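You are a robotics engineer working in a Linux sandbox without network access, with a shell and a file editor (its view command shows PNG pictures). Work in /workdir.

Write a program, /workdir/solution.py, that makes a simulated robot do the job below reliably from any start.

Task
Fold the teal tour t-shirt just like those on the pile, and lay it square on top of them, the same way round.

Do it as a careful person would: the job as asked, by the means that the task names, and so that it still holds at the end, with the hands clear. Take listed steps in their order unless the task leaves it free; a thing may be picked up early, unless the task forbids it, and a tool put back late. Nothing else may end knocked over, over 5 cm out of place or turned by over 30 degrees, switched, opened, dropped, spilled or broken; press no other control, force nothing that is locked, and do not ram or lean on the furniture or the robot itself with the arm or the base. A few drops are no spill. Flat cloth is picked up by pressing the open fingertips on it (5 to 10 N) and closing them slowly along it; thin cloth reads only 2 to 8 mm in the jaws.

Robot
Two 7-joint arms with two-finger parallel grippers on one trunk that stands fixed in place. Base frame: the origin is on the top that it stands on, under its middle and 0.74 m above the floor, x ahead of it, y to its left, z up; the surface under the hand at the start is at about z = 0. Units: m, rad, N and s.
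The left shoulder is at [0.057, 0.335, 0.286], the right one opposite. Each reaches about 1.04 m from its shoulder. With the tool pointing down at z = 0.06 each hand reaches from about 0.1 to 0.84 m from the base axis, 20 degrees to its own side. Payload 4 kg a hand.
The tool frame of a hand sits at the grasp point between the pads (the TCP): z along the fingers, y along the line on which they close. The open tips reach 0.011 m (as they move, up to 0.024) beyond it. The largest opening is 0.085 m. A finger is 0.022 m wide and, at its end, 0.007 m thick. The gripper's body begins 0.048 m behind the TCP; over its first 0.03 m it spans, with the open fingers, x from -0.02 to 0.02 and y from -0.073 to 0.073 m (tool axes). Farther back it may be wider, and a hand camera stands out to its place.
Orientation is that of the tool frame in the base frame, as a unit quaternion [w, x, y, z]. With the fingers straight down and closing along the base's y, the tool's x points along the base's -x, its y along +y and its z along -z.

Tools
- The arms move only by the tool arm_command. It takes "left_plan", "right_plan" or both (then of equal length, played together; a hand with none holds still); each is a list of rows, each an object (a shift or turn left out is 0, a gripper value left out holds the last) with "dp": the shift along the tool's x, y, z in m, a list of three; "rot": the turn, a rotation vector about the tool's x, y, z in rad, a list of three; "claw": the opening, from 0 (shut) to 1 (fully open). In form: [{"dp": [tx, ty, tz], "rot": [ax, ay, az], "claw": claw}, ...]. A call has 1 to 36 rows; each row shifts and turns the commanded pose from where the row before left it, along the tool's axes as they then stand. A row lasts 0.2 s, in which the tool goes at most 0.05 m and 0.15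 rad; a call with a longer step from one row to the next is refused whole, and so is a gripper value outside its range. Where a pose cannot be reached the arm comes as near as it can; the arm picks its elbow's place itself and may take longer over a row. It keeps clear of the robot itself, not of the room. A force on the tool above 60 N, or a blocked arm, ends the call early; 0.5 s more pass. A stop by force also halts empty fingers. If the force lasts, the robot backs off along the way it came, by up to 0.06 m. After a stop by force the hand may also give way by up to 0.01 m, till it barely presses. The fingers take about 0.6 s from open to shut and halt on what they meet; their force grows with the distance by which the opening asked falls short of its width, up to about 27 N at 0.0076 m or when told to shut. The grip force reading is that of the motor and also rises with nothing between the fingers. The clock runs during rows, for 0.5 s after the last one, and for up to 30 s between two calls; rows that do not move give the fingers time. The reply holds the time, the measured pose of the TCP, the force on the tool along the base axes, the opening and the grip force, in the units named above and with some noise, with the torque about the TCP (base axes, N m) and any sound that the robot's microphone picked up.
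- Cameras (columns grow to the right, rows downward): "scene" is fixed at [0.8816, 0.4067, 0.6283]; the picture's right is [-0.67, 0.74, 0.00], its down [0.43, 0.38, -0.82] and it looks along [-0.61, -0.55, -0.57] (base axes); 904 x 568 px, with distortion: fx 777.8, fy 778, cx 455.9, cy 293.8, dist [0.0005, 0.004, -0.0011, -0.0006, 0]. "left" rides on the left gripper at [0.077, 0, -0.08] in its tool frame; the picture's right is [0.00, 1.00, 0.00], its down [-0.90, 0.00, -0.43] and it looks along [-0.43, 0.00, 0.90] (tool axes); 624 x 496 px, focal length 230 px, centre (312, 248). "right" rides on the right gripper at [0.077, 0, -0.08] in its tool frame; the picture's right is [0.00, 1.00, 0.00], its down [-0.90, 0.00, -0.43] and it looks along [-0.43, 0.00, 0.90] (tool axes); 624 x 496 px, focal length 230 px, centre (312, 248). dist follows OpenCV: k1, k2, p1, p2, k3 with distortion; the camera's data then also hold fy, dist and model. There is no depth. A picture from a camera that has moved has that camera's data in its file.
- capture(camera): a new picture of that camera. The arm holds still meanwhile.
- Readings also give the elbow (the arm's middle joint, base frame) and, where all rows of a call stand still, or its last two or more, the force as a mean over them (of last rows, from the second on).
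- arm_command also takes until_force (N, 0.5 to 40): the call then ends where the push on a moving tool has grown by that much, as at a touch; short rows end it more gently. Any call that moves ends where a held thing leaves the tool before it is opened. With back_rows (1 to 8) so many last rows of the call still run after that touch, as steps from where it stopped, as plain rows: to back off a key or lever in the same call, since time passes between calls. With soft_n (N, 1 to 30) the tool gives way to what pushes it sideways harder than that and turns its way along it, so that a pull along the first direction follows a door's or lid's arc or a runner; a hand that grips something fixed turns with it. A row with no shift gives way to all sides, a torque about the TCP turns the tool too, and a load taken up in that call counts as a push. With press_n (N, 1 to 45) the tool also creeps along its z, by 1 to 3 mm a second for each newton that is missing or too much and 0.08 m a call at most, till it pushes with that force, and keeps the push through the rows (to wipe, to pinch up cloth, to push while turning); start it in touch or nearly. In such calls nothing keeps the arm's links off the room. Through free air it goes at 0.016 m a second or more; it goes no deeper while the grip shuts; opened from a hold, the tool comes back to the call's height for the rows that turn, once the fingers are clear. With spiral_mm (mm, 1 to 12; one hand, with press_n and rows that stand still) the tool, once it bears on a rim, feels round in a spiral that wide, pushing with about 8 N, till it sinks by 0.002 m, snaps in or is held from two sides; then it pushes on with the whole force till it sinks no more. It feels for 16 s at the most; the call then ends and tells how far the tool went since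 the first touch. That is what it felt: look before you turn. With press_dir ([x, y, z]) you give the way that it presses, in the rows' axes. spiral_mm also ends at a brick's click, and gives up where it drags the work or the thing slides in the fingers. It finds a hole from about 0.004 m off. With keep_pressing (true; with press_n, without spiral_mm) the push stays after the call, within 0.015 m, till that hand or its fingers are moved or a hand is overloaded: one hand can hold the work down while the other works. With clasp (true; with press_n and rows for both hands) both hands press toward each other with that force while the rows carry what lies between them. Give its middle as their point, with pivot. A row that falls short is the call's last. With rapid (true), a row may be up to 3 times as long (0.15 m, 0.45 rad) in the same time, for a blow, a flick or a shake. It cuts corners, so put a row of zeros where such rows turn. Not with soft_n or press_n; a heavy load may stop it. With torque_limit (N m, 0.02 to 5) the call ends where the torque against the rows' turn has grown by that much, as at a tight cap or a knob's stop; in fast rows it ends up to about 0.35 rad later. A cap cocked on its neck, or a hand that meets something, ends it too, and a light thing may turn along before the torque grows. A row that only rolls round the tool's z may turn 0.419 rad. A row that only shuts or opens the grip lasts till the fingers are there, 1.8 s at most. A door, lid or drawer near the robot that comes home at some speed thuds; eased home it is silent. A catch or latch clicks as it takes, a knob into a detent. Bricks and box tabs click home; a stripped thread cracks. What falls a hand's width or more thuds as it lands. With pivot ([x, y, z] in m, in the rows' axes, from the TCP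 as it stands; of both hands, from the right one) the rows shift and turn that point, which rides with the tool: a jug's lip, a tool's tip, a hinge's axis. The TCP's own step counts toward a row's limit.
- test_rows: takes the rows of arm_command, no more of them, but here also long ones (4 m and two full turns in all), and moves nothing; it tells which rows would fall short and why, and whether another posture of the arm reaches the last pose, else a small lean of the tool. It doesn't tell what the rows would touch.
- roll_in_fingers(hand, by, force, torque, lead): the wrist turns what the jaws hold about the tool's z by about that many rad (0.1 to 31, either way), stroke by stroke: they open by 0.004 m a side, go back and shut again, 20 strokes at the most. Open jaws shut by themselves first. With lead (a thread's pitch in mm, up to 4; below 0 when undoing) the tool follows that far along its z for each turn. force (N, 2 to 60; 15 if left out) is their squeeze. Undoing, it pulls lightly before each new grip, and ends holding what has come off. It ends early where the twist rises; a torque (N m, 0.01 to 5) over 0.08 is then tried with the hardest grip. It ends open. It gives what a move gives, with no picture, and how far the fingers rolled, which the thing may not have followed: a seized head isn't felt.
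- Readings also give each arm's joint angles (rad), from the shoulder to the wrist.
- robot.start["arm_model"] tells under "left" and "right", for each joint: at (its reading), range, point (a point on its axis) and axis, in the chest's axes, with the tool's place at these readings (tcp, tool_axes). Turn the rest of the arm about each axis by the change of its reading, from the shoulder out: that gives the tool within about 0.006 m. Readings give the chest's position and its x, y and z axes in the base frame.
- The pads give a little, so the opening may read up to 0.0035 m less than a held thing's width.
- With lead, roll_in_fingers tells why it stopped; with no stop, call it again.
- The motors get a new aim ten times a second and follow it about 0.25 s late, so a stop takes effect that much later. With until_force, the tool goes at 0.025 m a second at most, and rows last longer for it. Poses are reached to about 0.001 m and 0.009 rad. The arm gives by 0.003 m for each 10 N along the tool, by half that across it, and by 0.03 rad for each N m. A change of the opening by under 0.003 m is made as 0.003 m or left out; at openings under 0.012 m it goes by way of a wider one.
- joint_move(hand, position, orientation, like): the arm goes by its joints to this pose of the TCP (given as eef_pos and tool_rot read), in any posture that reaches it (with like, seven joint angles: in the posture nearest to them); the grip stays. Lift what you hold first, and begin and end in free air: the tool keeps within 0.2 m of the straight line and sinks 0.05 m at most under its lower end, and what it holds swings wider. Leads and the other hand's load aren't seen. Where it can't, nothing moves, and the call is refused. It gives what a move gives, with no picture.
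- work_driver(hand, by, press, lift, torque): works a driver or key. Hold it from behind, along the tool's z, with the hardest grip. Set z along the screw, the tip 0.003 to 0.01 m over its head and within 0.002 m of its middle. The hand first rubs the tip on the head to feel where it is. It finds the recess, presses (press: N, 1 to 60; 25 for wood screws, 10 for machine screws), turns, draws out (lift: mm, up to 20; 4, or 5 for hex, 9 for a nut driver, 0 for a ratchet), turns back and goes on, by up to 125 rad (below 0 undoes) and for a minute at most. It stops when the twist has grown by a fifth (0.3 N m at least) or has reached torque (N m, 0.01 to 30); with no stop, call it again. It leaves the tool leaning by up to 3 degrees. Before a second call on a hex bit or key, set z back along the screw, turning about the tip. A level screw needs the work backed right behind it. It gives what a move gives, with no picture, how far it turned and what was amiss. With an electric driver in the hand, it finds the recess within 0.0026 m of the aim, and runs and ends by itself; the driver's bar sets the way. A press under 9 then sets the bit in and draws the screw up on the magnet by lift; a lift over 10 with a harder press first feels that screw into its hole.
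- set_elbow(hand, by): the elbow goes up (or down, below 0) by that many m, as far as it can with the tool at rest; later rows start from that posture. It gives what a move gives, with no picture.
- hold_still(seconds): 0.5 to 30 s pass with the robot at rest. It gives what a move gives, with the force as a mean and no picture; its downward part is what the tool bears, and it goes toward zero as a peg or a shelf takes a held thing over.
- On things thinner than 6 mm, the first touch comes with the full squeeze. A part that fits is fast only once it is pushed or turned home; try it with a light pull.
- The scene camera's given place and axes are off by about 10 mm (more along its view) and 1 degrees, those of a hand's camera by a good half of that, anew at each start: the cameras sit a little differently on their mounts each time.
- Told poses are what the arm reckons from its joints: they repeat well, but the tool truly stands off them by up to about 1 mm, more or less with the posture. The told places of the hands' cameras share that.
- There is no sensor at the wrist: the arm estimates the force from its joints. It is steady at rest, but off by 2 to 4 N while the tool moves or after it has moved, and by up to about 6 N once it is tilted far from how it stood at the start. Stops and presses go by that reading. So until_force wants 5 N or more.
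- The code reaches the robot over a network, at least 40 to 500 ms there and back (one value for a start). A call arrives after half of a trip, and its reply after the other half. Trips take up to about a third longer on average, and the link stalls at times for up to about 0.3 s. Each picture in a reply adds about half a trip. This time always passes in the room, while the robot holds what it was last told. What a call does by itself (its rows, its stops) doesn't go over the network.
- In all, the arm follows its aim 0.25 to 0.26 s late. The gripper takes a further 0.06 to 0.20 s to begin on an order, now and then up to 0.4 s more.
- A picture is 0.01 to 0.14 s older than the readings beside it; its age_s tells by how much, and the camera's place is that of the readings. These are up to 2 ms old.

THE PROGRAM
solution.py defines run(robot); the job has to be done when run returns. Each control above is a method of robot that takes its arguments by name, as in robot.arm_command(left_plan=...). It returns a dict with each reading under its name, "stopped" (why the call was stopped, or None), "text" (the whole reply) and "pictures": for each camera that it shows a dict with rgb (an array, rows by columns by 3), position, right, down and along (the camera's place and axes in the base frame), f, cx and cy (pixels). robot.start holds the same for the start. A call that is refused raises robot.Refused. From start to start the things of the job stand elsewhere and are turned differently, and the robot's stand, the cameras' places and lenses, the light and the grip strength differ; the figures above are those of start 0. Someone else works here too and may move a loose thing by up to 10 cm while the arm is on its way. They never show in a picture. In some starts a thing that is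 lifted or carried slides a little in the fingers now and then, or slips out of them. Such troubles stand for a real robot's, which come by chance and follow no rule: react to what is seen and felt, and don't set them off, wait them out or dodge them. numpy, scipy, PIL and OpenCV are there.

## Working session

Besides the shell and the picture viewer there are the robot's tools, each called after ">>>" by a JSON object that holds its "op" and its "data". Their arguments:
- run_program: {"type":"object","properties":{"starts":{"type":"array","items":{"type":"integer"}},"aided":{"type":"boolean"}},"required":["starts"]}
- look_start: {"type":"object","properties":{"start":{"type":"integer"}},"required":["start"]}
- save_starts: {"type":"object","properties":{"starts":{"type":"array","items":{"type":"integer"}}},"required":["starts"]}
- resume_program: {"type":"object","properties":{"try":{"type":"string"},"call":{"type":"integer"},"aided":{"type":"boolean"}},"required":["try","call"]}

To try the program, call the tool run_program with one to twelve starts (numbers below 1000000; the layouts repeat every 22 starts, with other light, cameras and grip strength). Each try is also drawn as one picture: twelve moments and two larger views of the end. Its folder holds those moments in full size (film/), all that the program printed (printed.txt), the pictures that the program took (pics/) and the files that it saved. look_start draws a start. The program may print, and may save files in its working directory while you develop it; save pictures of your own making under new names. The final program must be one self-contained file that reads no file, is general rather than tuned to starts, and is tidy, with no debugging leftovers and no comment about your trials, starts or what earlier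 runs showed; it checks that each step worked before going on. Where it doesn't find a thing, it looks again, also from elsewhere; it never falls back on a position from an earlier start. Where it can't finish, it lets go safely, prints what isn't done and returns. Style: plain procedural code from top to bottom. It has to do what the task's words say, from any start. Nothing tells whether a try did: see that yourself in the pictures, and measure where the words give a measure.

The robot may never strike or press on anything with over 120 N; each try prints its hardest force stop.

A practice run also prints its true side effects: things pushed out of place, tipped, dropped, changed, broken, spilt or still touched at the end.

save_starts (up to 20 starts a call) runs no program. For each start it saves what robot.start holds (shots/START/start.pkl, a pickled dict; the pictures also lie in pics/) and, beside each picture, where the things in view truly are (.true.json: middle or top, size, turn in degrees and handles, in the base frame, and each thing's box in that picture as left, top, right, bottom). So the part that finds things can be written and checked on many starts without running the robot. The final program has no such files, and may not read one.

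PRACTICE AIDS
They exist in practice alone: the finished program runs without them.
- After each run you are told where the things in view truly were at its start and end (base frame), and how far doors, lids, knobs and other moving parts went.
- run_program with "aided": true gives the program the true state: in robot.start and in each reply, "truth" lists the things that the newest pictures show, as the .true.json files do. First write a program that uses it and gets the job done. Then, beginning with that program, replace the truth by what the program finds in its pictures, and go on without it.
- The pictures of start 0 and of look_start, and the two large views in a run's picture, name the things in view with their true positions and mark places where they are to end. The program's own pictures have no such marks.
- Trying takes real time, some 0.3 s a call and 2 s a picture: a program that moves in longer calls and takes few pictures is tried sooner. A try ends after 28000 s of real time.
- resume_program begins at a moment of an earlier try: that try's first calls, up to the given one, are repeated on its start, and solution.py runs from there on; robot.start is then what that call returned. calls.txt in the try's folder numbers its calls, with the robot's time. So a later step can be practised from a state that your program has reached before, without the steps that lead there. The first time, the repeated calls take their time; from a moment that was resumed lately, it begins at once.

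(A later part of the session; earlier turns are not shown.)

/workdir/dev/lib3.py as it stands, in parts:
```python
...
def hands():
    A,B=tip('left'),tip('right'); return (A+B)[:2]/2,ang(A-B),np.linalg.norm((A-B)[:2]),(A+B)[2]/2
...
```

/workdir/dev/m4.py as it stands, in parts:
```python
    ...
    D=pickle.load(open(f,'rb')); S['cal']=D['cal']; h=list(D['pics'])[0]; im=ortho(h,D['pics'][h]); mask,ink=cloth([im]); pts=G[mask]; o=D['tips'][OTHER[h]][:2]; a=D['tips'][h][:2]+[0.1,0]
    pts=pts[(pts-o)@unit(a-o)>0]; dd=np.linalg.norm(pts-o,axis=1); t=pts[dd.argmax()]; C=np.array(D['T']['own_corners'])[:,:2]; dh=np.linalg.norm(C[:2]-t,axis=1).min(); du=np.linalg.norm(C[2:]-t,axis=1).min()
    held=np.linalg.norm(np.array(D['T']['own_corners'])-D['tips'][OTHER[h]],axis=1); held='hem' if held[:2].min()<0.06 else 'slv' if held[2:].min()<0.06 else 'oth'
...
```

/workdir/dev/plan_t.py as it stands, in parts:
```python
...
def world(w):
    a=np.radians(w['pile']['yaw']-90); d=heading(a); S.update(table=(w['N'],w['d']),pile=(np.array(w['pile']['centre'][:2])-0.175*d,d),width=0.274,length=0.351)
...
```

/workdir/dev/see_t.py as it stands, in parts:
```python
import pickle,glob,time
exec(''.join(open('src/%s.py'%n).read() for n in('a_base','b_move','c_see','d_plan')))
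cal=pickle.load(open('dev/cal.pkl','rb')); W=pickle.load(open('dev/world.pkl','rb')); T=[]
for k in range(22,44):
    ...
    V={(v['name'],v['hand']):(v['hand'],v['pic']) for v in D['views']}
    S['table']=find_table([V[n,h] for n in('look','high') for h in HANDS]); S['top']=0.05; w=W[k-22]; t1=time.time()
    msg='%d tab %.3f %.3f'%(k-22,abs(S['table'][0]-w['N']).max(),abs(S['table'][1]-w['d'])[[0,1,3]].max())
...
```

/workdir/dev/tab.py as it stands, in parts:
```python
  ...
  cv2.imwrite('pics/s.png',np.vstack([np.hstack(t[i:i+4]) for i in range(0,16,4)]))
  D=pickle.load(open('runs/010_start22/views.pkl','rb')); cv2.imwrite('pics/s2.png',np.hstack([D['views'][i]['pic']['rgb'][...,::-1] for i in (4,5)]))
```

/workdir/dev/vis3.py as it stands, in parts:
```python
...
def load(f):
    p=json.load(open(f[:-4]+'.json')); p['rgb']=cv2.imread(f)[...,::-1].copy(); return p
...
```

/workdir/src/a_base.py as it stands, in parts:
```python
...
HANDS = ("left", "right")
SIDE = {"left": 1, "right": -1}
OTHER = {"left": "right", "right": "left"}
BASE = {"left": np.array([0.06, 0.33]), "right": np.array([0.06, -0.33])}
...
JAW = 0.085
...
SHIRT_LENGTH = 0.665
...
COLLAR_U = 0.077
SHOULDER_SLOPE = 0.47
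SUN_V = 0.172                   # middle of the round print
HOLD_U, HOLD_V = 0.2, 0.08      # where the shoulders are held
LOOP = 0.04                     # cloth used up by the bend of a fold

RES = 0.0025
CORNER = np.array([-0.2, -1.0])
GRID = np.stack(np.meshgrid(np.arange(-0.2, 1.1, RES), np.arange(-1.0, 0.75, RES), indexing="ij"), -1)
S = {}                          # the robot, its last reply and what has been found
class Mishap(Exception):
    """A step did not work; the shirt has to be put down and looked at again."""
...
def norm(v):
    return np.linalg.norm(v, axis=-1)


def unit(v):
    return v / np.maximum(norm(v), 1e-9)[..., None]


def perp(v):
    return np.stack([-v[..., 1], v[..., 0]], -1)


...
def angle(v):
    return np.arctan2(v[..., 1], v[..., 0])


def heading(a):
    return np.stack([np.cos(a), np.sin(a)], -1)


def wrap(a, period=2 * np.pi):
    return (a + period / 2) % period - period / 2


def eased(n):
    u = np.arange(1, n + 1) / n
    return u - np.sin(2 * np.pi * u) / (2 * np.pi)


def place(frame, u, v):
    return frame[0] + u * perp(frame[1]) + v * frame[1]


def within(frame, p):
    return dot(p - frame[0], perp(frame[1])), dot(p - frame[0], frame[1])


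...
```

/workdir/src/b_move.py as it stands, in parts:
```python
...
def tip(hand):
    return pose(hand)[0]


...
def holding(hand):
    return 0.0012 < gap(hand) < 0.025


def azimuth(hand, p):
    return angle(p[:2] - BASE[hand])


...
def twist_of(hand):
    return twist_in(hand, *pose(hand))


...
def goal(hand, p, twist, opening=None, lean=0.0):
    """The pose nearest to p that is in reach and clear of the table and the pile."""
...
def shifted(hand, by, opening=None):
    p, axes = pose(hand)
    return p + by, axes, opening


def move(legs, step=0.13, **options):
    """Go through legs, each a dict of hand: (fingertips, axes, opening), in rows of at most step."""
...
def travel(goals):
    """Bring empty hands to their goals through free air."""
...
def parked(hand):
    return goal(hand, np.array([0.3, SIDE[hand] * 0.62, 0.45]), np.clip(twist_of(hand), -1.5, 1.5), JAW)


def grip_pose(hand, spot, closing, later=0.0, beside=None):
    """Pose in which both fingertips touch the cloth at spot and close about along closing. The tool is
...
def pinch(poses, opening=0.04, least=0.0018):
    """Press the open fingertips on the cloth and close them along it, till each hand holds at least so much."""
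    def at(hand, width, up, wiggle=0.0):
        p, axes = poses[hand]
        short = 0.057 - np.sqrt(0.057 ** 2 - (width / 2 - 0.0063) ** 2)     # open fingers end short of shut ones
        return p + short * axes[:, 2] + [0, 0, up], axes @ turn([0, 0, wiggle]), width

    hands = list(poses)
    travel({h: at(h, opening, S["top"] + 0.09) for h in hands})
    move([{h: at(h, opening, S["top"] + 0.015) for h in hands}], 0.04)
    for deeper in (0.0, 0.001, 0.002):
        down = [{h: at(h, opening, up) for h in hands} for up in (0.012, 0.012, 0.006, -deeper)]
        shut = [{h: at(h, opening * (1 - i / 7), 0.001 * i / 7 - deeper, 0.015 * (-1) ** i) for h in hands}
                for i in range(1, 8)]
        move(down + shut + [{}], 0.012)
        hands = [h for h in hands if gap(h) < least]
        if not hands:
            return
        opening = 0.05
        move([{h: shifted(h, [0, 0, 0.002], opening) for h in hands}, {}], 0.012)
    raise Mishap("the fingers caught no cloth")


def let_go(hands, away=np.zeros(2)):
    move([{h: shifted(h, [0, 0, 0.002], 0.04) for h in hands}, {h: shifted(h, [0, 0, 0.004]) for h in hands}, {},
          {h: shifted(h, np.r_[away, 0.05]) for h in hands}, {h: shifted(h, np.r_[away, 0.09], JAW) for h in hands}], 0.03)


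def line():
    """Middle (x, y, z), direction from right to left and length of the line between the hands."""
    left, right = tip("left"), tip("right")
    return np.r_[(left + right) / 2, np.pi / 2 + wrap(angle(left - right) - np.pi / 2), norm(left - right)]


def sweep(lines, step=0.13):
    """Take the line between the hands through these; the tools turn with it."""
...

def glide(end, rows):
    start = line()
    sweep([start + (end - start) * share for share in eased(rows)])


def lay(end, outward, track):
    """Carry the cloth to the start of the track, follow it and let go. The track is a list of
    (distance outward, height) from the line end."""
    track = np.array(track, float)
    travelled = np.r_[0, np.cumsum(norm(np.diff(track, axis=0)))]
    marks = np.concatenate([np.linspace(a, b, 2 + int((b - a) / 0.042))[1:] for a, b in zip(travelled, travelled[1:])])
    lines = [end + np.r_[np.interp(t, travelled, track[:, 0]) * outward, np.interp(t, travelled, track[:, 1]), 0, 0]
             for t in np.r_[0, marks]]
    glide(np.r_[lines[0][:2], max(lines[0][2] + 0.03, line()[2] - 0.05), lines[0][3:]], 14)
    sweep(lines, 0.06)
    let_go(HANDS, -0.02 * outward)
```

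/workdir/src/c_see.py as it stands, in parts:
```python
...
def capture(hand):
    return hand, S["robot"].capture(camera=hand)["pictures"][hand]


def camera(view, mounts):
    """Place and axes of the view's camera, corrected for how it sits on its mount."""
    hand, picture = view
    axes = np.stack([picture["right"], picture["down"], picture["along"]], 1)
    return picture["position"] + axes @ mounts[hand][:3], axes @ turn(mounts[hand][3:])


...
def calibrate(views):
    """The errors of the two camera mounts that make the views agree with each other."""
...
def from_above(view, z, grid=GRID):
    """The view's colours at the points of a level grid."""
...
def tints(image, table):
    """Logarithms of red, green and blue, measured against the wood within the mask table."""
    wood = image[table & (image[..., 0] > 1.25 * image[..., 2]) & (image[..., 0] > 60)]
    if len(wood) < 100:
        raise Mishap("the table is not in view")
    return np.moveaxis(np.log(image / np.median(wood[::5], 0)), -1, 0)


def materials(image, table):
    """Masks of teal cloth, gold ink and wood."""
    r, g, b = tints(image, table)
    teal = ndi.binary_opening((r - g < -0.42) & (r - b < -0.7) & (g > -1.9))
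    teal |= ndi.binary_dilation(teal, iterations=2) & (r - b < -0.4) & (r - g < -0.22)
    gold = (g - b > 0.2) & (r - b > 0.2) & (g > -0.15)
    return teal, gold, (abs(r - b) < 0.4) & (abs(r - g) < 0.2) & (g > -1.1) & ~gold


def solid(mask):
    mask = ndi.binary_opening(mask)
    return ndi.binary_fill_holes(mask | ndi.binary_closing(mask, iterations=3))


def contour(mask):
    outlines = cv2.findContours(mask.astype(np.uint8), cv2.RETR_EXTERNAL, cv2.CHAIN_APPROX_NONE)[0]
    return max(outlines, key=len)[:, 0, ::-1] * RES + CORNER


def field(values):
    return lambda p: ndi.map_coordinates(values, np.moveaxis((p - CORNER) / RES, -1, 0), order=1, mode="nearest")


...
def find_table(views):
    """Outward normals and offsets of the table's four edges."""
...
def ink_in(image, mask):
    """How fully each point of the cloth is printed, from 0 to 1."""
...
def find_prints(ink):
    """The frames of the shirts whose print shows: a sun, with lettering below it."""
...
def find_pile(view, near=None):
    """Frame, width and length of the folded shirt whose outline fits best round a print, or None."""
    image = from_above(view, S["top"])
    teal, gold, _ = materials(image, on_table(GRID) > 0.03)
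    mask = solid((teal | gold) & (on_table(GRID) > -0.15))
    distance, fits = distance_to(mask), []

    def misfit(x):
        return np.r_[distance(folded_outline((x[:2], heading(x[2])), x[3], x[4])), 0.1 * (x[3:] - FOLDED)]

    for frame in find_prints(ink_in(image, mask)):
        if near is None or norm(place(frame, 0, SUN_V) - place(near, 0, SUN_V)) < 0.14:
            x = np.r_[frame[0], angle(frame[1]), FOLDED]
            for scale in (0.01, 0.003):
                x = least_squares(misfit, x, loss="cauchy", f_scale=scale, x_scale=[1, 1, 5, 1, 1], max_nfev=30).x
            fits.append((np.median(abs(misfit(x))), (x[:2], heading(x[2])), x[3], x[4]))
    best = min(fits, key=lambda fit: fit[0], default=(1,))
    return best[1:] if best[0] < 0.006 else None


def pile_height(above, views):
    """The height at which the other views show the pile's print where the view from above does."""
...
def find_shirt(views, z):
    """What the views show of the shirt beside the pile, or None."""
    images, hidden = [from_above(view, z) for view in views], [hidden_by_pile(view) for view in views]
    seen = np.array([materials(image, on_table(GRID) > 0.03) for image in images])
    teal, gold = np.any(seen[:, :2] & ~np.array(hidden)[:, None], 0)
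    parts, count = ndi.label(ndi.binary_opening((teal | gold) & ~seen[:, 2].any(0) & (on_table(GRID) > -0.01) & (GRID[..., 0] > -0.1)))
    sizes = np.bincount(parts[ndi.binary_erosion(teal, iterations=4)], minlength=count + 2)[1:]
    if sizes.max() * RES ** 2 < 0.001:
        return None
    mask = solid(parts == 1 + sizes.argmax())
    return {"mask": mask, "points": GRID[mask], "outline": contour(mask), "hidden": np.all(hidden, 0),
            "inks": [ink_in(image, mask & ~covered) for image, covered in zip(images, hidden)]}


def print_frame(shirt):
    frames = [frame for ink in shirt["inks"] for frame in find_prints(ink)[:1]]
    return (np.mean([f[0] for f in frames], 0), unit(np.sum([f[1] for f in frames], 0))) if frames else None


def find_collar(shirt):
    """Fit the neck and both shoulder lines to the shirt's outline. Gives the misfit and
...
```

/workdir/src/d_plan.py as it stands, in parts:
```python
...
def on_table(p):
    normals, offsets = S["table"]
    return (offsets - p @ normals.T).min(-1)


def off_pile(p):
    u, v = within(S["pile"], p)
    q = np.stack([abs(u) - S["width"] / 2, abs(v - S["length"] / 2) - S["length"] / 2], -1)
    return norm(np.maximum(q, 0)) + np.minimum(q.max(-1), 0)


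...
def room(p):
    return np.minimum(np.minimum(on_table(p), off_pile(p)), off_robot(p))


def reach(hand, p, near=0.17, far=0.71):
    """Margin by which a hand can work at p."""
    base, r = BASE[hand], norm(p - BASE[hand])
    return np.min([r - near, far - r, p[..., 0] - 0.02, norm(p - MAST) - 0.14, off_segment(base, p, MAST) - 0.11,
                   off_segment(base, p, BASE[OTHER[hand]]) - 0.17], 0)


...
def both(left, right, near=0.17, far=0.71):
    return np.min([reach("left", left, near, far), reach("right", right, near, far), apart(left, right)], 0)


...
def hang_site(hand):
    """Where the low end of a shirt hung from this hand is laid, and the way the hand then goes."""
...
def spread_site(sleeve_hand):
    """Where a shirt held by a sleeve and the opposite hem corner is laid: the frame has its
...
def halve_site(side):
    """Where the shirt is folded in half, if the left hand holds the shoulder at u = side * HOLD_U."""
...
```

View /workdir/pics/s.png

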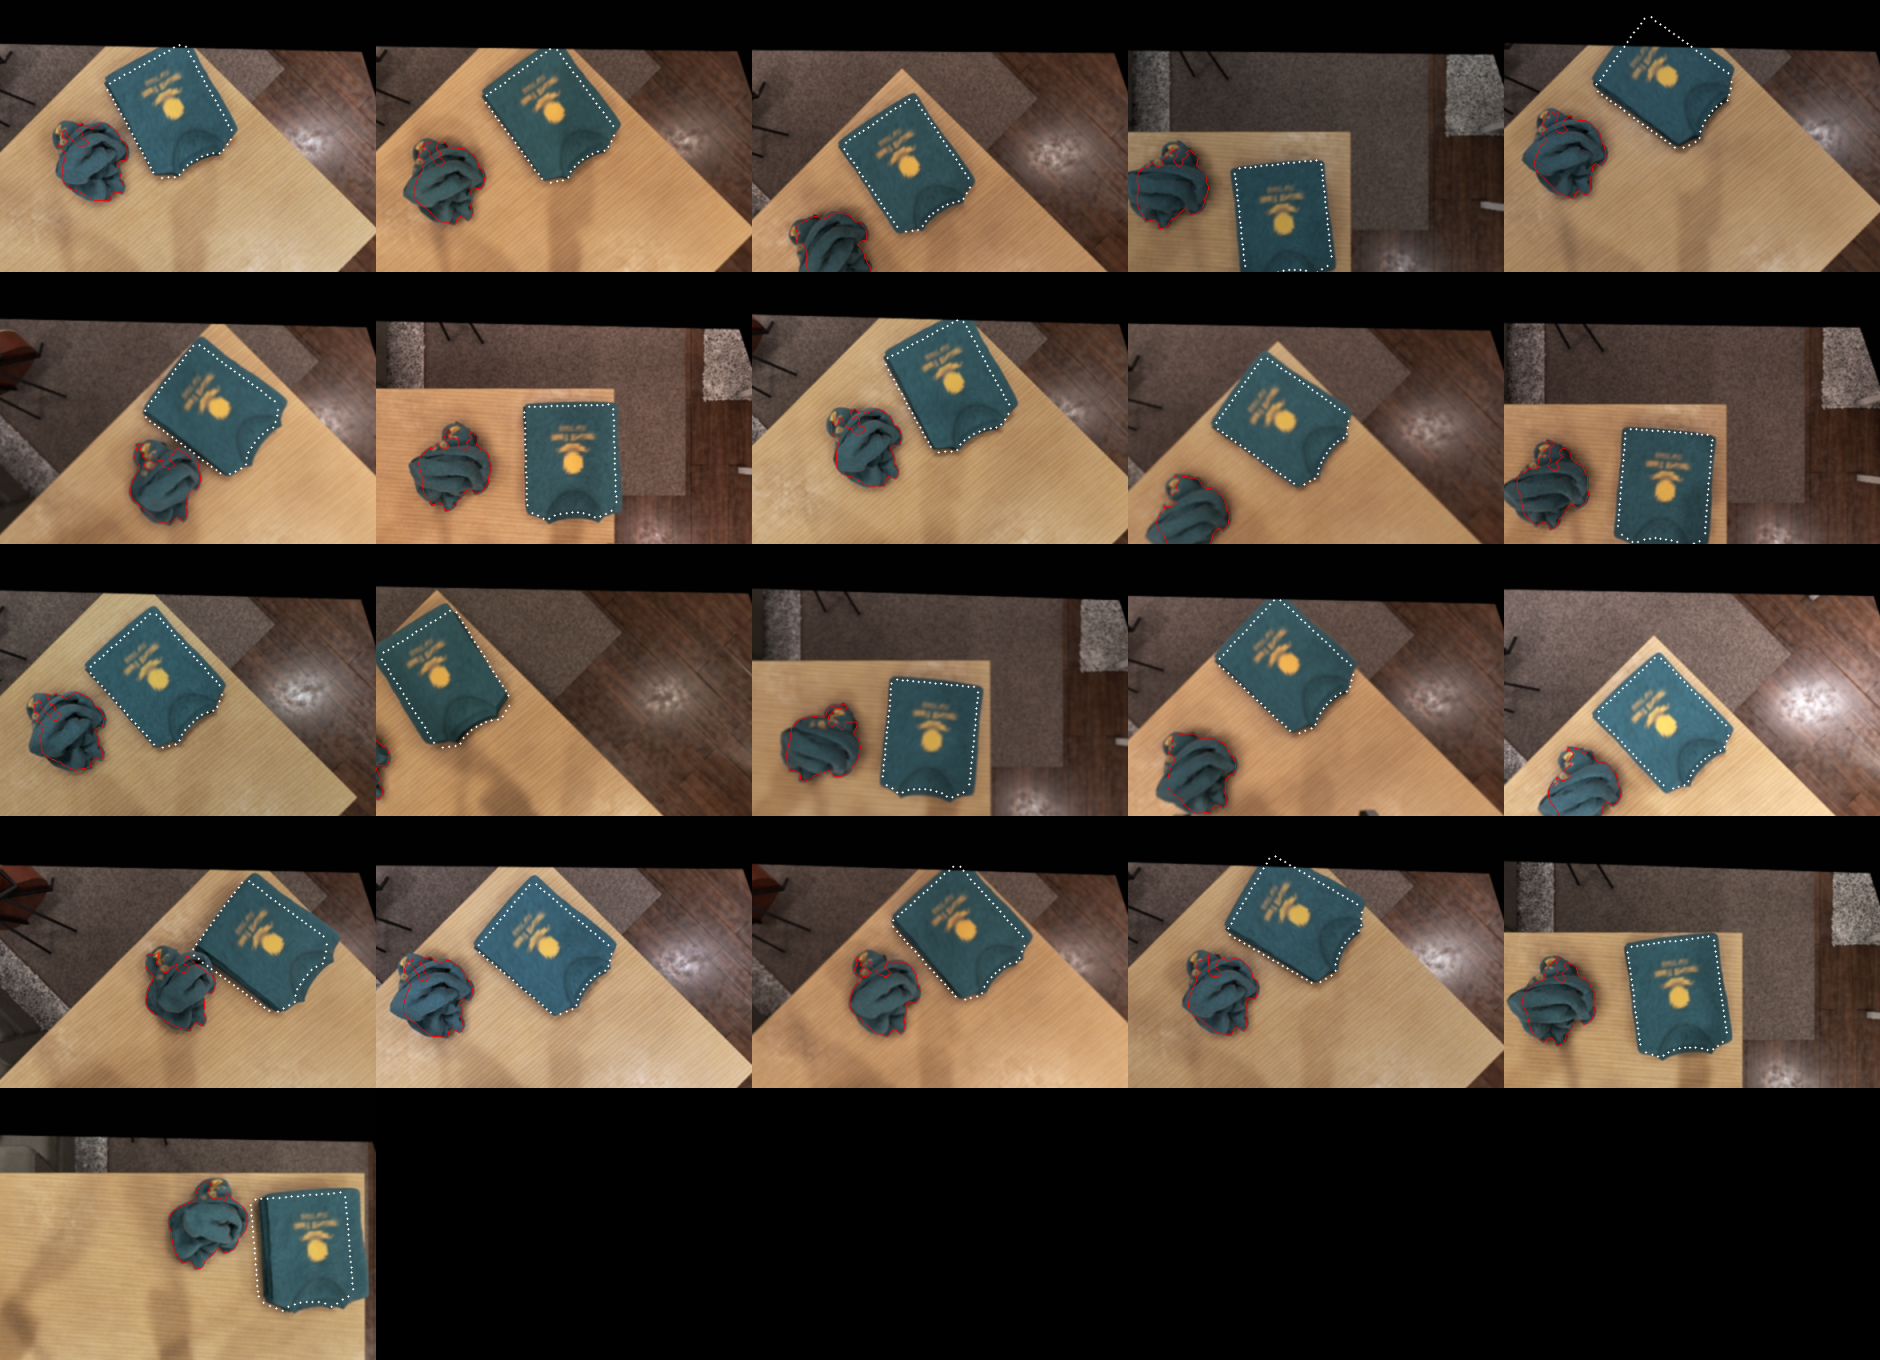

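```bash
cd /workdir; python3 - <<'E'
s=open('src/c_see.py').read()
a=s.index('def materials('); b=s.index('def contour(')
s=s[:a]+'''def materials(image, table):
    """Masks of the cloth, with its print, and of bare wood."""
    r, g, b = tints(image, table)
    teal = ndi.binary_opening((r - g < -0.42) & (r - b < -0.7) & (g > -1.9))
    teal |= ndi.binary_dilation(teal, iterations=2) & (r - b < -0.4) & (r - g < -0.22)
    gold = (g - b > 0.2) & (r - b > 0.2) & (g > -0.15) & ndi.binary_dilation(teal, iterations=14)
    cloth = solid(teal | gold)
    return cloth, (abs(r - b) < 0.4) & (abs(r - g) < 0.2) & (g > -1.1) & ~cloth


def solid(mask):
    mask = ndi.binary_opening(mask)
    return ndi.binary_fill_holes(mask | ndi.binary_closing(mask, iterations=3))


'''+s[b:]
s=s.replace('''    teal, gold, _ = materials(image, on_table(GRID) > 0.03)
    mask = solid((teal | gold) & (on_table(GRID) > -0.15))
''','''    mask = materials(image, S["inside"] > 0.03)[0] & (S["inside"] > -0.15)
''')
a=s.index('    seen = np.array([materials'); b=s.index('    if sizes.max()')
s=s[:a]+'''    cloth, wood = np.swapaxes([materials(image, S["inside"] > 0.03) for image in images], 0, 1)
    cloth = (cloth & ~np.array(hidden)).any(0) & ~wood.any(0) & (S["inside"] > -0.01) & (GRID[..., 0] > -0.1)
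    parts, count = ndi.label(ndi.binary_opening(cloth))
    sizes = np.bincount(parts[ndi.binary_erosion(cloth, iterations=4)], minlength=count + 2)[1:]
'''+s[b:]
s=s.replace('''"outline": contour(mask), "hidden": np.all(hidden, 0),''','''"outline": contour(mask), "hidden": np.all(hidden, 0),''')
open('src/c_see.py','w').write(s)
s=open('src/b_move.py').read()
s=s.replace('''def glide(end, rows):
    start = line()
    sweep([start + (end - start) * share for share in eased(rows)])
''','''def glide(end):
    """Take the line there so gently that the cloth hardly swings."""
    start = line()
    way = norm((end - start)[:3]) + abs(end - start)[3] * end[4] / 2
    sweep([start + (end - start) * share for share in eased(4 + int(way / 0.055))])
''').replace("line()[2] - 0.05), lines[0][3:]], 14)","line()[2] - 0.05), lines[0][3:]])")
s=s.replace("for deeper in (0.0, 0.001, 0.002):","for deeper in (0.0, 0.0015, 0.003):").replace('''        if not hands:
            return
        opening = 0.05
        move([{h: shifted(h, [0, 0, 0.002], opening) for h in hands}, {}], 0.012)
    raise Mishap("the fingers caught no cloth")
''','''        if not hands:
            return
        opening = 0.05
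        move([{h: shifted(h, [0, 0, 0.002], opening) for h in hands}, {}], 0.012)
    raise Mishap("the fingers caught too little cloth")
''')
open('src/b_move.py','w').write(s)
E
cat > src/e_steps.py <<'E'
# ---------------------------------------------------------------- looking about

def view_from(hand, p, z):
    """Look down on p with this hand's camera."""
    out = p - BASE[hand]
    travel({hand: goal(hand, np.r_[BASE[hand] + np.clip(norm(out) - 0.1, 0.27, 0.8) * unit(out), z], 0, lean=0.3)})
    return capture(hand)


def over_pile():
    hand = max(HANDS, key=lambda h: SIDE[h] * place(S["pile"], 0, SUN_V)[1] - 0.2 * SIDE[h])
    travel({OTHER[hand]: parked(OTHER[hand])})
    return view_from(hand, place(S["pile"], 0, SUN_V), 0.45)


def measure_pile(views=()):
    """Look at the pile from straight above; with further views, find its height too."""
    for _ in range(3):
        above, before = over_pile(), S["pile"]
        found = find_pile(above, before)
        if found and views:
            S["pile"] = found[0]
            S["top"] = pile_height(above, views)
            found = find_pile(above, before)
        if found:
            S["pile"], S["width"], S["length"] = found
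            if norm(found[0][0] - before[0]) < 0.04:
                break
    if not found:
        raise Mishap("the pile can't be made out")
    if "planned" not in S or norm(S["planned"] - S["pile"][0]) > 0.015:
        S.update(planned=S["pile"][0], hang={h: hang_site(h) for h in HANDS},
                 spread={h: spread_site(h) for h in HANDS}, halve={side: halve_site(side) for side in (1, -1)})


def survey():
    """Calibrate the cameras; find the table and the pile."""
    views = []
    for x, y, z, yaw, lean in ((0.45, 0.22, 0.38, 1.5, 0.1), (0.5, 0.17, 0.3, -0.9, 0.2), (0.38, 0.45, 0.5, -0.5, 0.45),
                               (0.42, 0.2, 0.52, 0, 0.2), (0.3, 0.24, 0.6, 0, 0.45)):
        places = {h: np.array([x, SIDE[h] * y - 0.05, z]) for h in HANDS}
        travel({h: goal(h, p, -SIDE[h] * yaw - azimuth(h, p), lean=lean) for h, p in places.items()})
        views += [capture(h) for h in HANDS]
    S["mounts"] = calibrate(views)
    S["table"] = find_table(views[-4:])
    S["inside"] = on_table(GRID)
    found = next(filter(None, (find_pile(view) for view in views[::-1])), None)
    if not found:
        raise Mishap("the pile is not in sight")
    S["pile"], S["width"], S["length"] = found
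    measure_pile(views)
    shirt = find_shirt(views[-2:], 0.01)
    S["shirt"] = shirt["points"].mean(0) if shirt else place(S["hang"]["right"][0], 0, 0.2)


def look(z=0.006):
    """Look at the shirt with both cameras, from over the place where it was last seen or laid."""
    middle = np.clip(S["shirt"], [0.38, -0.35], [0.6, 0.2])
    places = {h: np.r_[middle + [-0.08, SIDE[h] * 0.2], 0.5] for h in HANDS}
    travel({h: goal(h, p, -azimuth(h, p), lean=0.25) for h, p in places.items()})
    views = [capture(h) for h in HANDS]
    wood = materials(from_above(views[1], S["top"]), S["inside"] > 0.03)[1]
    if (wood & (off_pile(GRID) < -0.015)).sum() * RES ** 2 > 0.002:
        measure_pile()
    shirt = find_shirt(views, z)
    if shirt:
        S["shirt"] = shirt["points"].mean(0)
    return shirt


# ---------------------------------------------------------------- spreading the shirt

def ease_at(hand, p):
    """0 where this hand can pinch well, less where it is hard."""
    return (3 * np.minimum(reach(hand, p, 0.16, 0.9), 0) + 0.2 * np.minimum(reach(hand, p), 0)
            + 3 * np.minimum(off_pile(p) - 0.03, 0) + 3 * np.minimum(on_table(p) - 0.01, 0))


def take(hand, shirt, corner):
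    """Pinch the shirt just inside a corner of its outline."""
    inward = unit(shirt["points"][norm(shirt["points"] - corner) < 0.06].mean(0) - corner)
    pinch({hand: grip_pose(hand, np.r_[corner + 0.02 * inward, 0], perp(inward))}, 0.045)


def pick_up():
    """Pinch the shirt, however it lies, where it sticks out most. Gives the hand that holds it."""
    shirt = look(0.01)
    if not shirt:
        S["shirt"] = place(S["pile"], 0, SUN_V)
        shirt = look(0.01)
    if shirt:
        outline = shirt["outline"]
        tried = sum(0.1 * (norm(outline - p) < 0.04) for p in S["tried"])
        scores = {h: norm(outline - S["shirt"]) + ease_at(h, outline) - tried - 0.015 * SIDE[h] for h in HANDS}
        hand = max(HANDS, key=lambda h: scores[h].max())
        corner = outline[scores[hand].argmax()]
        if off_pile(corner) > 0.03:
            S["tried"].append(corner)
            travel({OTHER[hand]: parked(OTHER[hand])})
            take(hand, shirt, corner)
            return hand
    spot = place(S["pile"], 0.04 * (-1) ** len(S["tried"]), 0.07 + 0.08 * (len(S["tried"]) % 3))
    hand = min(HANDS, key=lambda h: norm(spot - BASE[h]))
    S["tried"].append(spot)
    travel({OTHER[hand]: parked(OTHER[hand])})
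    pinch({hand: grip_pose(hand, np.r_[spot, S["top"] + 0.006], S["pile"][1])}, 0.045)
    return hand


def hang(hand, low):
    """Let the shirt hang from this hand, lay its lowest end on the table and take that with the
    other hand. Gives the width of that end: a sleeve is wider than a corner of the hem."""
    other, site = OTHER[hand], S["hang"][hand][0]
    if norm(tip(other) - parked(other)[0]) > 0.05:
        rise = [0, 0, max(0.005, 0.2 - tip(other)[2])]
        move([{other: shifted(other, [0, 0, 0.002], JAW)}, {}, {other: shifted(other, rise)}, {other: parked(other)}])
    start, twist = np.r_[tip(hand)[:2], max(0.4, tip(hand)[2])], twist_of(hand)
    way = np.r_[place(site, 0, -0.06), 0.82] - start
    move([{hand: goal(hand, start + way * [s, s, min(1, 1.8 * s)], twist * (1 - s))} for s in np.r_[0, eased(13)]], 0.1)
    move([{hand: goal(hand, np.r_[place(site, 0, v), z], 0)} for v, z in ((0, 0.76), (0.1, 0.66), (0.42, low))], 0.055)
    S["shirt"] = place(site, 0, 0.2)
    shirt = holding(hand) and find_shirt([view_from(other, place(site, 0, 0.04), 0.36)], 0.005)
    if not shirt:
        raise Mishap("the shirt does not hang from the hand")
    far = [norm(p - tip(hand)[:2]) * (within(site, p)[1] < 0.36) for p in (shirt["outline"], shirt["points"])]
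    take(other, shirt, shirt["outline"][(far[0] + 0.3 * ease_at(other, shirt["outline"])).argmax()])
    return (far[1] > far[1].max() - 0.08).sum() * RES ** 2 / 0.08


def lay_between(sleeve_hand):
    """Stretch the shirt between the two held corners and lay it down. Gives the line of the hands."""
    site, _, side = S["spread"][sleeve_hand]
    end = np.r_[site[0], 0, np.pi / 2 + wrap(angle(side * site[1])), min(max(line()[4], 0.56), 0.66)]
    move([{h: goal(h, np.r_[tip(h)[:2], 0.42], twist_of(h)) for h in HANDS}], 0.07)
    glide(end + np.r_[0.25 * site[1], 0.55, 0, 0])
    move([{h: shifted(h, np.r_[SIDE[h] * (0.735 - end[4]) / 2 * heading(end[3]), 0]) for h in HANDS}], 0.02, until_force=6)
    end[4] = line()[4] - 0.008 * bool(S["reply"]["stopped"])
    lay(end, site[1], [(0.46, 0.44), (0.4, 0.39), (0.01, 0.024), (0, 0.012)])
    S["shirt"] = place(site, 0, 0.2)
    return end


def shoulders(collar):
    """For each side, where to pinch the shoulder and the way in from its edge."""
    frame, run, found = (collar[:2], heading(collar[2])), (HOLD_U - COLLAR_U) / np.cos(SHOULDER_SLOPE), {}
    for side, slope in ((1, collar[3]), (-1, collar[4])):
        inward = frame[1] * np.cos(slope) - side * perp(frame[1]) * np.sin(slope)
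        edge = place(frame, side * (COLLAR_U * collar[5] + run * np.cos(slope)), run * np.sin(slope))
        found[side] = edge + 0.016 * inward, inward
    return found


def free_corner(shirt, end, sleeve_hand):
    """The sharp corner of a laid shirt that is most likely the tip of the sleeve that was not held."""
    outline, disc = shirt["outline"], np.hypot(*np.mgrid[-16:17, -16:17]) <= 16
    covered = field(cv2.filter2D((shirt["mask"] | shirt["hidden"]).astype(np.float32), -1, disc / disc.sum()))(outline)
    out, along = within((end[:2], -SIDE[sleeve_hand] * heading(end[3])), outline)
    score = abs(out) - 0.5 * along - 3 * np.maximum(covered - 0.32, 0) - (abs(out) < 0.12) + 3 * np.minimum(room(outline) - 0.02, 0)
    return outline[(covered + (norm(outline - outline[score.argmax()]) > 0.03)).argmin()]


def spread():
    """Lay the shirt so that both shoulders lie open. Gives each hand's shoulder, and the side
    (of the shirt seen from the front) that the left hand gets."""
    hand = next((h for h in HANDS[::-1] if holding(h)), None)
    if not hand:
        let_go(HANDS)
        hand = pick_up()
    hand, width = OTHER[hand], hang(hand, 0.34)
    for attempt in range(3):
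        sleeve_hand = hand if hang(hand, 0.44) < width else OTHER[hand]
        end = lay_between(sleeve_hand)
        shirt = look()
        if not shirt:
            break
        misfit, collar = find_collar(shirt)
        corner, wanted = free_corner(shirt, end, sleeve_hand), OTHER[sleeve_hand]
        if misfit < 0.0032 and min(collar[3:5]) > 0.25:
            spots, sun = shoulders(collar), collar[:2] + SUN_V * heading(collar[2])
            face = 1 if max(ink[norm(GRID - sun) < 0.08].sum() for ink in shirt["inks"]) > 25 else -1
            margins = {s: min(both(spots[s][0], spots[-s][0], 0.14, 0.8), S["halve"][s * face][1]) for s in (1, -1)}
            side = max(margins, key=margins.get)
            if (margins[side] > min(0, S["halve"][1][1], key=float) - 0.015 - 0.01 * attempt
                    and min(room(spot) for spot, _ in spots.values()) > 0.02):
                return {h: spots[side * SIDE[h]] for h in HANDS}, side * face
            if S["halve"][side * face][1] < S["halve"][-side * face][1]:
                wanted = sleeve_hand
        hand, width = max(HANDS, key=lambda h: ease_at(h, corner) + 0.04 * (h == wanted)), 0.095
        travel({OTHER[hand]: parked(OTHER[hand])})
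        take(hand, shirt, corner)
    raise Mishap("the collar does not come to lie open")


# ---------------------------------------------------------------- folding

def lift_line(spots, end, toward, z, opening, least):
    """Pinch at each hand's (place, closing direction) and peel the cloth off the table."""
    later = wrap(end[3] - angle(spots["left"][0] - spots["right"][0]))
    ends = {h: end[:2] + SIDE[h] * end[4] / 2 * heading(end[3]) for h in HANDS}
    pinch({h: grip_pose(h, np.r_[spot, 0], closing, later - azimuth(h, ends[h]) + azimuth(h, spot), spots[OTHER[h]][0])
           for h, (spot, closing) in spots.items()}, opening, least)
    glide(np.r_[line()[:2] + toward, z, line()[3], end[4]])


def fold_track(hanging, top, lead, last):
    """Track for cloth that hangs so far down: the part beyond top is laid outward, and the rest back over it."""
    first = 2 * top + 0.012 - hanging
    return [(first - lead - 0.01, hanging + lead + 0.01), (top + 0.015, hanging - top - 0.015 + first),
            (0.01, last + 0.012), (0, last)]


def halve(spots, side):
    """Lay the shirt down by its shoulders with the hem folded under. Gives its frame and length."""
    site = S["halve"][side][0]
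    end = np.r_[place(site, 0, HOLD_V), 0, np.pi / 2 + wrap(angle(side * site[1])), 2 * HOLD_U - 0.01]
    lift_line(spots, end, 0.2 * unit(spots["left"][1] + spots["right"][1]), 0.68, 0.04, 0.0018)
    lay(end, site[1], fold_track(SHIRT_LENGTH - HOLD_V - 0.012, S["length"] - HOLD_V + LOOP + S["longer"], 0, 0.012))
    S["shirt"] = place(site, 0, SUN_V)
    measure_pile()
    shirt = look(0.012)
    frame = shirt and print_frame(shirt)
    if not frame:
        raise Mishap("the print does not lie on top")
    u, v = within(frame, shirt["points"])
    lengths = [v[abs(u - at) < 0.01].max(initial=0) for at in np.linspace(-0.5, 0.5, 7) * S["width"]]
    slant, length = np.polyfit(np.linspace(-0.5, 0.5, 7), lengths, 1)
    if abs(length - S["length"]) < 0.06:
        S["longer"] += 0.6 * (S["length"] - length)
    if abs(length - S["length"]) > HALVE_TOLERANCE or abs(slant) > 0.035 or v.min() < -HALVE_TOLERANCE:
        raise Mishap("the fold across is not straight or not in its place")
    return frame, length + slant / 2


def stack(frame, length):
    """Lift the halved shirt along one side's fold line and lay it on the pile with both sides folded under."""
    half, pile = S["width"] / 2, S["pile"]
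    held = {"left": length - 0.018, "right": max(0.06, 2 * length - SHIRT_LENGTH + 0.085)}
    middle = (held["left"] + held["right"] + S["length"] - length) / 2
    end = np.r_[place(pile, half - 0.013, middle), S["top"], np.pi / 2 + wrap(angle(pile[1]) - np.pi / 2),
                held["left"] - held["right"]]
    lift_line({h: (place(frame, half, held[h]), perp(frame[1])) for h in HANDS}, end, -0.25 * perp(frame[1]), 0.58, 0.04, 0.004)
    lay(end, -perp(pile[1]), fold_track(half + 0.216, S["width"] + 0.01, 0.1, 0.02))
    S["shirt"] = place(pile, 0, SUN_V)


def check():
    """See that the shirt lies square on the pile."""
    image = from_above(over_pile(), S["top"] + 0.015)
    mask = materials(image, S["inside"] > 0.03)[0] & (S["inside"] > -0.1) & (off_pile(GRID) < 0.15)
    frames = [f for f in find_prints(ink_in(image, mask)) if norm(place(f, 0, SUN_V) - S["shirt"]) < 0.022]
    if not frames or abs(wrap(angle(frames[0][1]) - angle(S["pile"][1]))) > 0.12:
        raise Mishap("the shirt does not lie square on the pile")
    if off_pile(contour(ndi.binary_opening(mask, iterations=2))).max() > 0.025 or look():
        raise Mishap("cloth sticks out beside the pile")


def withdraw():
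    """Put down what is still held, and take the hands away."""
    for hand in HANDS:
        if holding(hand):
            move([{OTHER[hand]: shifted(OTHER[hand], [0, 0, 0.05], JAW)}, {}, {OTHER[hand]: parked(OTHER[hand])}])
            site = S["hang"][hand][0]
            move([{hand: goal(hand, np.r_[p, z], twist_of(hand))} for p, z in
                  ((tip(hand)[:2], 0.6), (place(site, 0, 0.15), 0.6), (place(site, 0, 0.25), 0.1))], 0.06)
    let_go(HANDS)
    travel({h: parked(h) for h in HANDS})


def run(robot):
    S.clear()
    S.update(robot=robot, reply=robot.start, top=0.05, longer=0.0, tried=[])
    problem = None
    for _ in range(ATTEMPTS):
        try:
            if "shirt" not in S:
                survey()
            stack(*halve(*spread()))
            check()
            problem = None
        except (Mishap, robot.Refused) as mishap:
            problem = mishap
        if not problem or S["reply"]["time"] - robot.start["time"] > TIME_LIMIT:
            break
    try:
        withdraw()
    except (Mishap, robot.Refused) as mishap:
        print("The hands could not be taken clear:", mishap)
    print(f"The shirt is not folded neatly on the pile: {problem}" if problem else "The shirt lies folded on the pile.")
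E
python3 - <<'E'
s=open('/workdir/src/a_base.py').read()
s=s.replace("LOOP = 0.04                     # cloth used up by the bend of a fold\n","LOOP = 0.044                    # cloth used up by the bend of a fold\nHALVE_TOLERANCE = 0.025\nATTEMPTS, TIME_LIMIT = 15, 1400\n")
open('/workdir/src/a_base.py','w').write(s)
E
sed -i "s/S\['top'\]=0.05; w=W/S['top']=0.05; S['inside']=on_table(GRID); w=W/" dev/see_t.py; python3 dev/see_t.py | cut -c1-130
cat > dev/col_t.py <<'E'
import pickle,glob,time,sys,re
exec(''.join(open('src/%s.py'%n).read() for n in('a_base','b_move','c_see','d_plan','e_steps')))
W=pickle.load(open('dev/world.pkl','rb')); w=W[21]; a=np.radians(w['pile']['yaw']-90); d=heading(a); S.update(table=(w['N'],w['d']),pile=(np.array(w['pile']['centre'][:2])-0.175*d,d),width=0.274,length=0.351,top=0.055); S['inside']=on_table(GRID); T=[]
for f in sorted(glob.glob('runs/01[34]_*/look*diag.pkl')):
    D=pickle.load(open(f,'rb')); S['mounts']=D['cal']; views=list(D['pics'].items()); sh=find_shirt(views,0.006); e,x=find_collar(sh); C=np.array(D['T']['own_corners'])[:,:2]
    o=sh['outline']; dd=norm(o[::3,None]-o[None,::3]); i,j=np.unravel_index(dd.argmax(),dd.shape); A,B=sorted([o[3*i],o[3*j]],key=lambda p:-p[1]); end=np.r_[(A+B)/2,0,np.pi/2,0.75]; end[0]=0.66 if end[0]>0.45 else 0.27
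    sl='left' if norm(C[:2]-A).min()>norm(C[:2]-B).min() else 'right'; c=free_corner(sh,end,sl)
    im=np.uint8(np.clip(from_above(views[1],0.006),0,255)); px=lambda P:tuple(map(int,(P-CORNER)[::-1]/RES+0.5)); cv2.circle(im,px(c),5,(255,0,0),2)
    if x is not None:
        for p,_ in shoulders(x).values(): cv2.circle(im,px(p),3,(255,255,255),1)
        cv2.circle(im,px(x[:2]),3,(255,255,0),1); sun=x[:2]+SUN_V*heading(x[2]); ink=max(k[norm(GRID-sun)<0.08].sum() for k in sh['inks'])
    im=np.ascontiguousarray(im[130:400,190:580][::-1,::-1,::-1]); cv2.putText(im,'%s %.4f %s i%d'%(f.split('start')[1].split('/')[0],e,np.round(x[3:],2),ink),(3,262),0,0.5,(0,255,255) if e<0.0032 else (255,255,255),1); T.append(im)
print(len(T)); T+=[T[0]*0]*(-len(T)%5); cv2.imwrite('pics/s2.png',np.vstack([np.hstack(T[i:i+5]) for i in range(0,len(T),5)]))
E
python3 dev/col_t.py
```

```text
0 tab 0.000 0.000 coarse [-0.003  0.002] top 0.051 (0.059) u -0.004 v 0.182 ang 0.8 size 0.277 0.360 heap [-0.007 -0.001] 0.040 t 
1 tab 0.000 0.000 coarse [-0.     0.003] top 0.055 (0.059) u -0.004 v 0.181 ang 0.5 size 0.277 0.360 heap [-0.008  0.002] 0.040 t 
2 tab 0.006 0.010 coarse [0.001 0.   ] top 0.057 (0.059) u -0.000 v 0.178 ang 1.3 size 0.271 0.356 heap [-0.011 -0.004] 0.041 t 0.
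3 tab 0.000 0.005 coarse [0.001 0.002] top 0.057 (0.059) u -0.002 v 0.175 ang 1.1 size 0.271 0.354 heap [-0.004  0.009] 0.040 t 0.
4 tab 0.000 0.000 coarse [-0.005 -0.   ] top 0.054 (0.059) u -0.005 v 0.184 ang -0.0 size 0.285 0.362 heap [-0.004  0.004] 0.041 t
5 tab 0.000 0.000 coarse [-0.002  0.   ] top 0.054 (0.059) u -0.003 v 0.179 ang 0.3 size 0.282 0.356 heap [-0.012 -0.003] 0.038 t 
6 tab 0.000 0.005 coarse [-0.     0.001] top 0.053 (0.059) u -0.001 v 0.178 ang 0.8 size 0.278 0.355 heap [-0.006  0.005] 0.040 t 
7 tab 0.000 0.000 coarse [-0.003  0.003] top 0.058 (0.059) u -0.007 v 0.182 ang 0.6 size 0.278 0.358 heap [-0.006 -0.001] 0.041 t 
8 tab 0.000 0.000 coarse [-0.002  0.   ] top 0.055 (0.059) u -0.002 v 0.180 ang 0.8 size 0.271 0.356 heap [-0.012  0.003] 0.039 t 
9 tab 0.000 0.010 coarse [0.001 0.001] top 0.054 (0.059) u -0.002 v 0.177 ang 0.5 size 0.272 0.356 heap [-0.009  0.005] 0.039 t 0.
10 tab 0.000 0.000 coarse [-0.003 -0.002] top 0.051 (0.059) u -0.001 v 0.185 ang 0.8 size 0.276 0.362 heap [-0.006 -0.003] 0.040 t
11 tab 0.000 0.000 coarse [-0.005 -0.002] top 0.055 (0.059) u 0.001 v 0.193 ang 0.1 size 0.275 0.372 heap [-0.012  0.003] 0.042 t 
12 tab 0.000 0.005 coarse [-0.001  0.002] top 0.054 (0.059) u -0.002 v 0.177 ang 0.5 size 0.272 0.354 heap [-0.002  0.008] 0.040 t
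13 tab 0.000 0.000 coarse [-0.001  0.001] top 0.054 (0.059) u -0.002 v 0.183 ang 1.1 size 0.279 0.364 heap [-0.011  0.002] 0.040 t
14 tab 0.000 0.000 coarse [-0.002  0.001] top 0.055 (0.059) u -0.002 v 0.179 ang 0.8 size 0.271 0.355 heap [-0.012  0.002] 0.038 t
15 tab 0.000 0.000 coarse [-0.005  0.004] top 0.054 (0.059) u -0.009 v 0.177 ang 0.6 size 0.289 0.355 heap [-0.024  0.001] 0.034 t
16 tab 0.000 0.000 coarse [-0.002  0.001] top 0.056 (0.059) u -0.004 v 0.181 ang 0.9 size 0.276 0.358 heap [-0.008  0.002] 0.041 t
17 tab 0.000 0.000 coarse [-0.005  0.002] top 0.050 (0.059) u -0.005 v 0.181 ang 1.0 size 0.281 0.358 heap [-0.012 -0.002] 0.037 t
18 tab 0.000 0.015 coarse [-0.005  0.001] top 0.052 (0.059) u -0.005 v 0.182 ang 0.7 size 0.283 0.359 heap [-0.009  0.   ] 0.040 t
19 tab 0.000 0.005 coarse [-0.001  0.001] top 0.055 (0.059) u -0.001 v 0.179 ang 0.8 size 0.272 0.356 heap [-0.007  0.006] 0.040 t
20 tab 0.000 0.000 NO PILE
21 tab 0.000 0.005 coarse [-0.001  0.007] top 0.055 (0.059) u -0.011 v 0.177 ang 0.7 size 0.297 0.353 heap [-0.006 -0.001] 0.042 t
38
```

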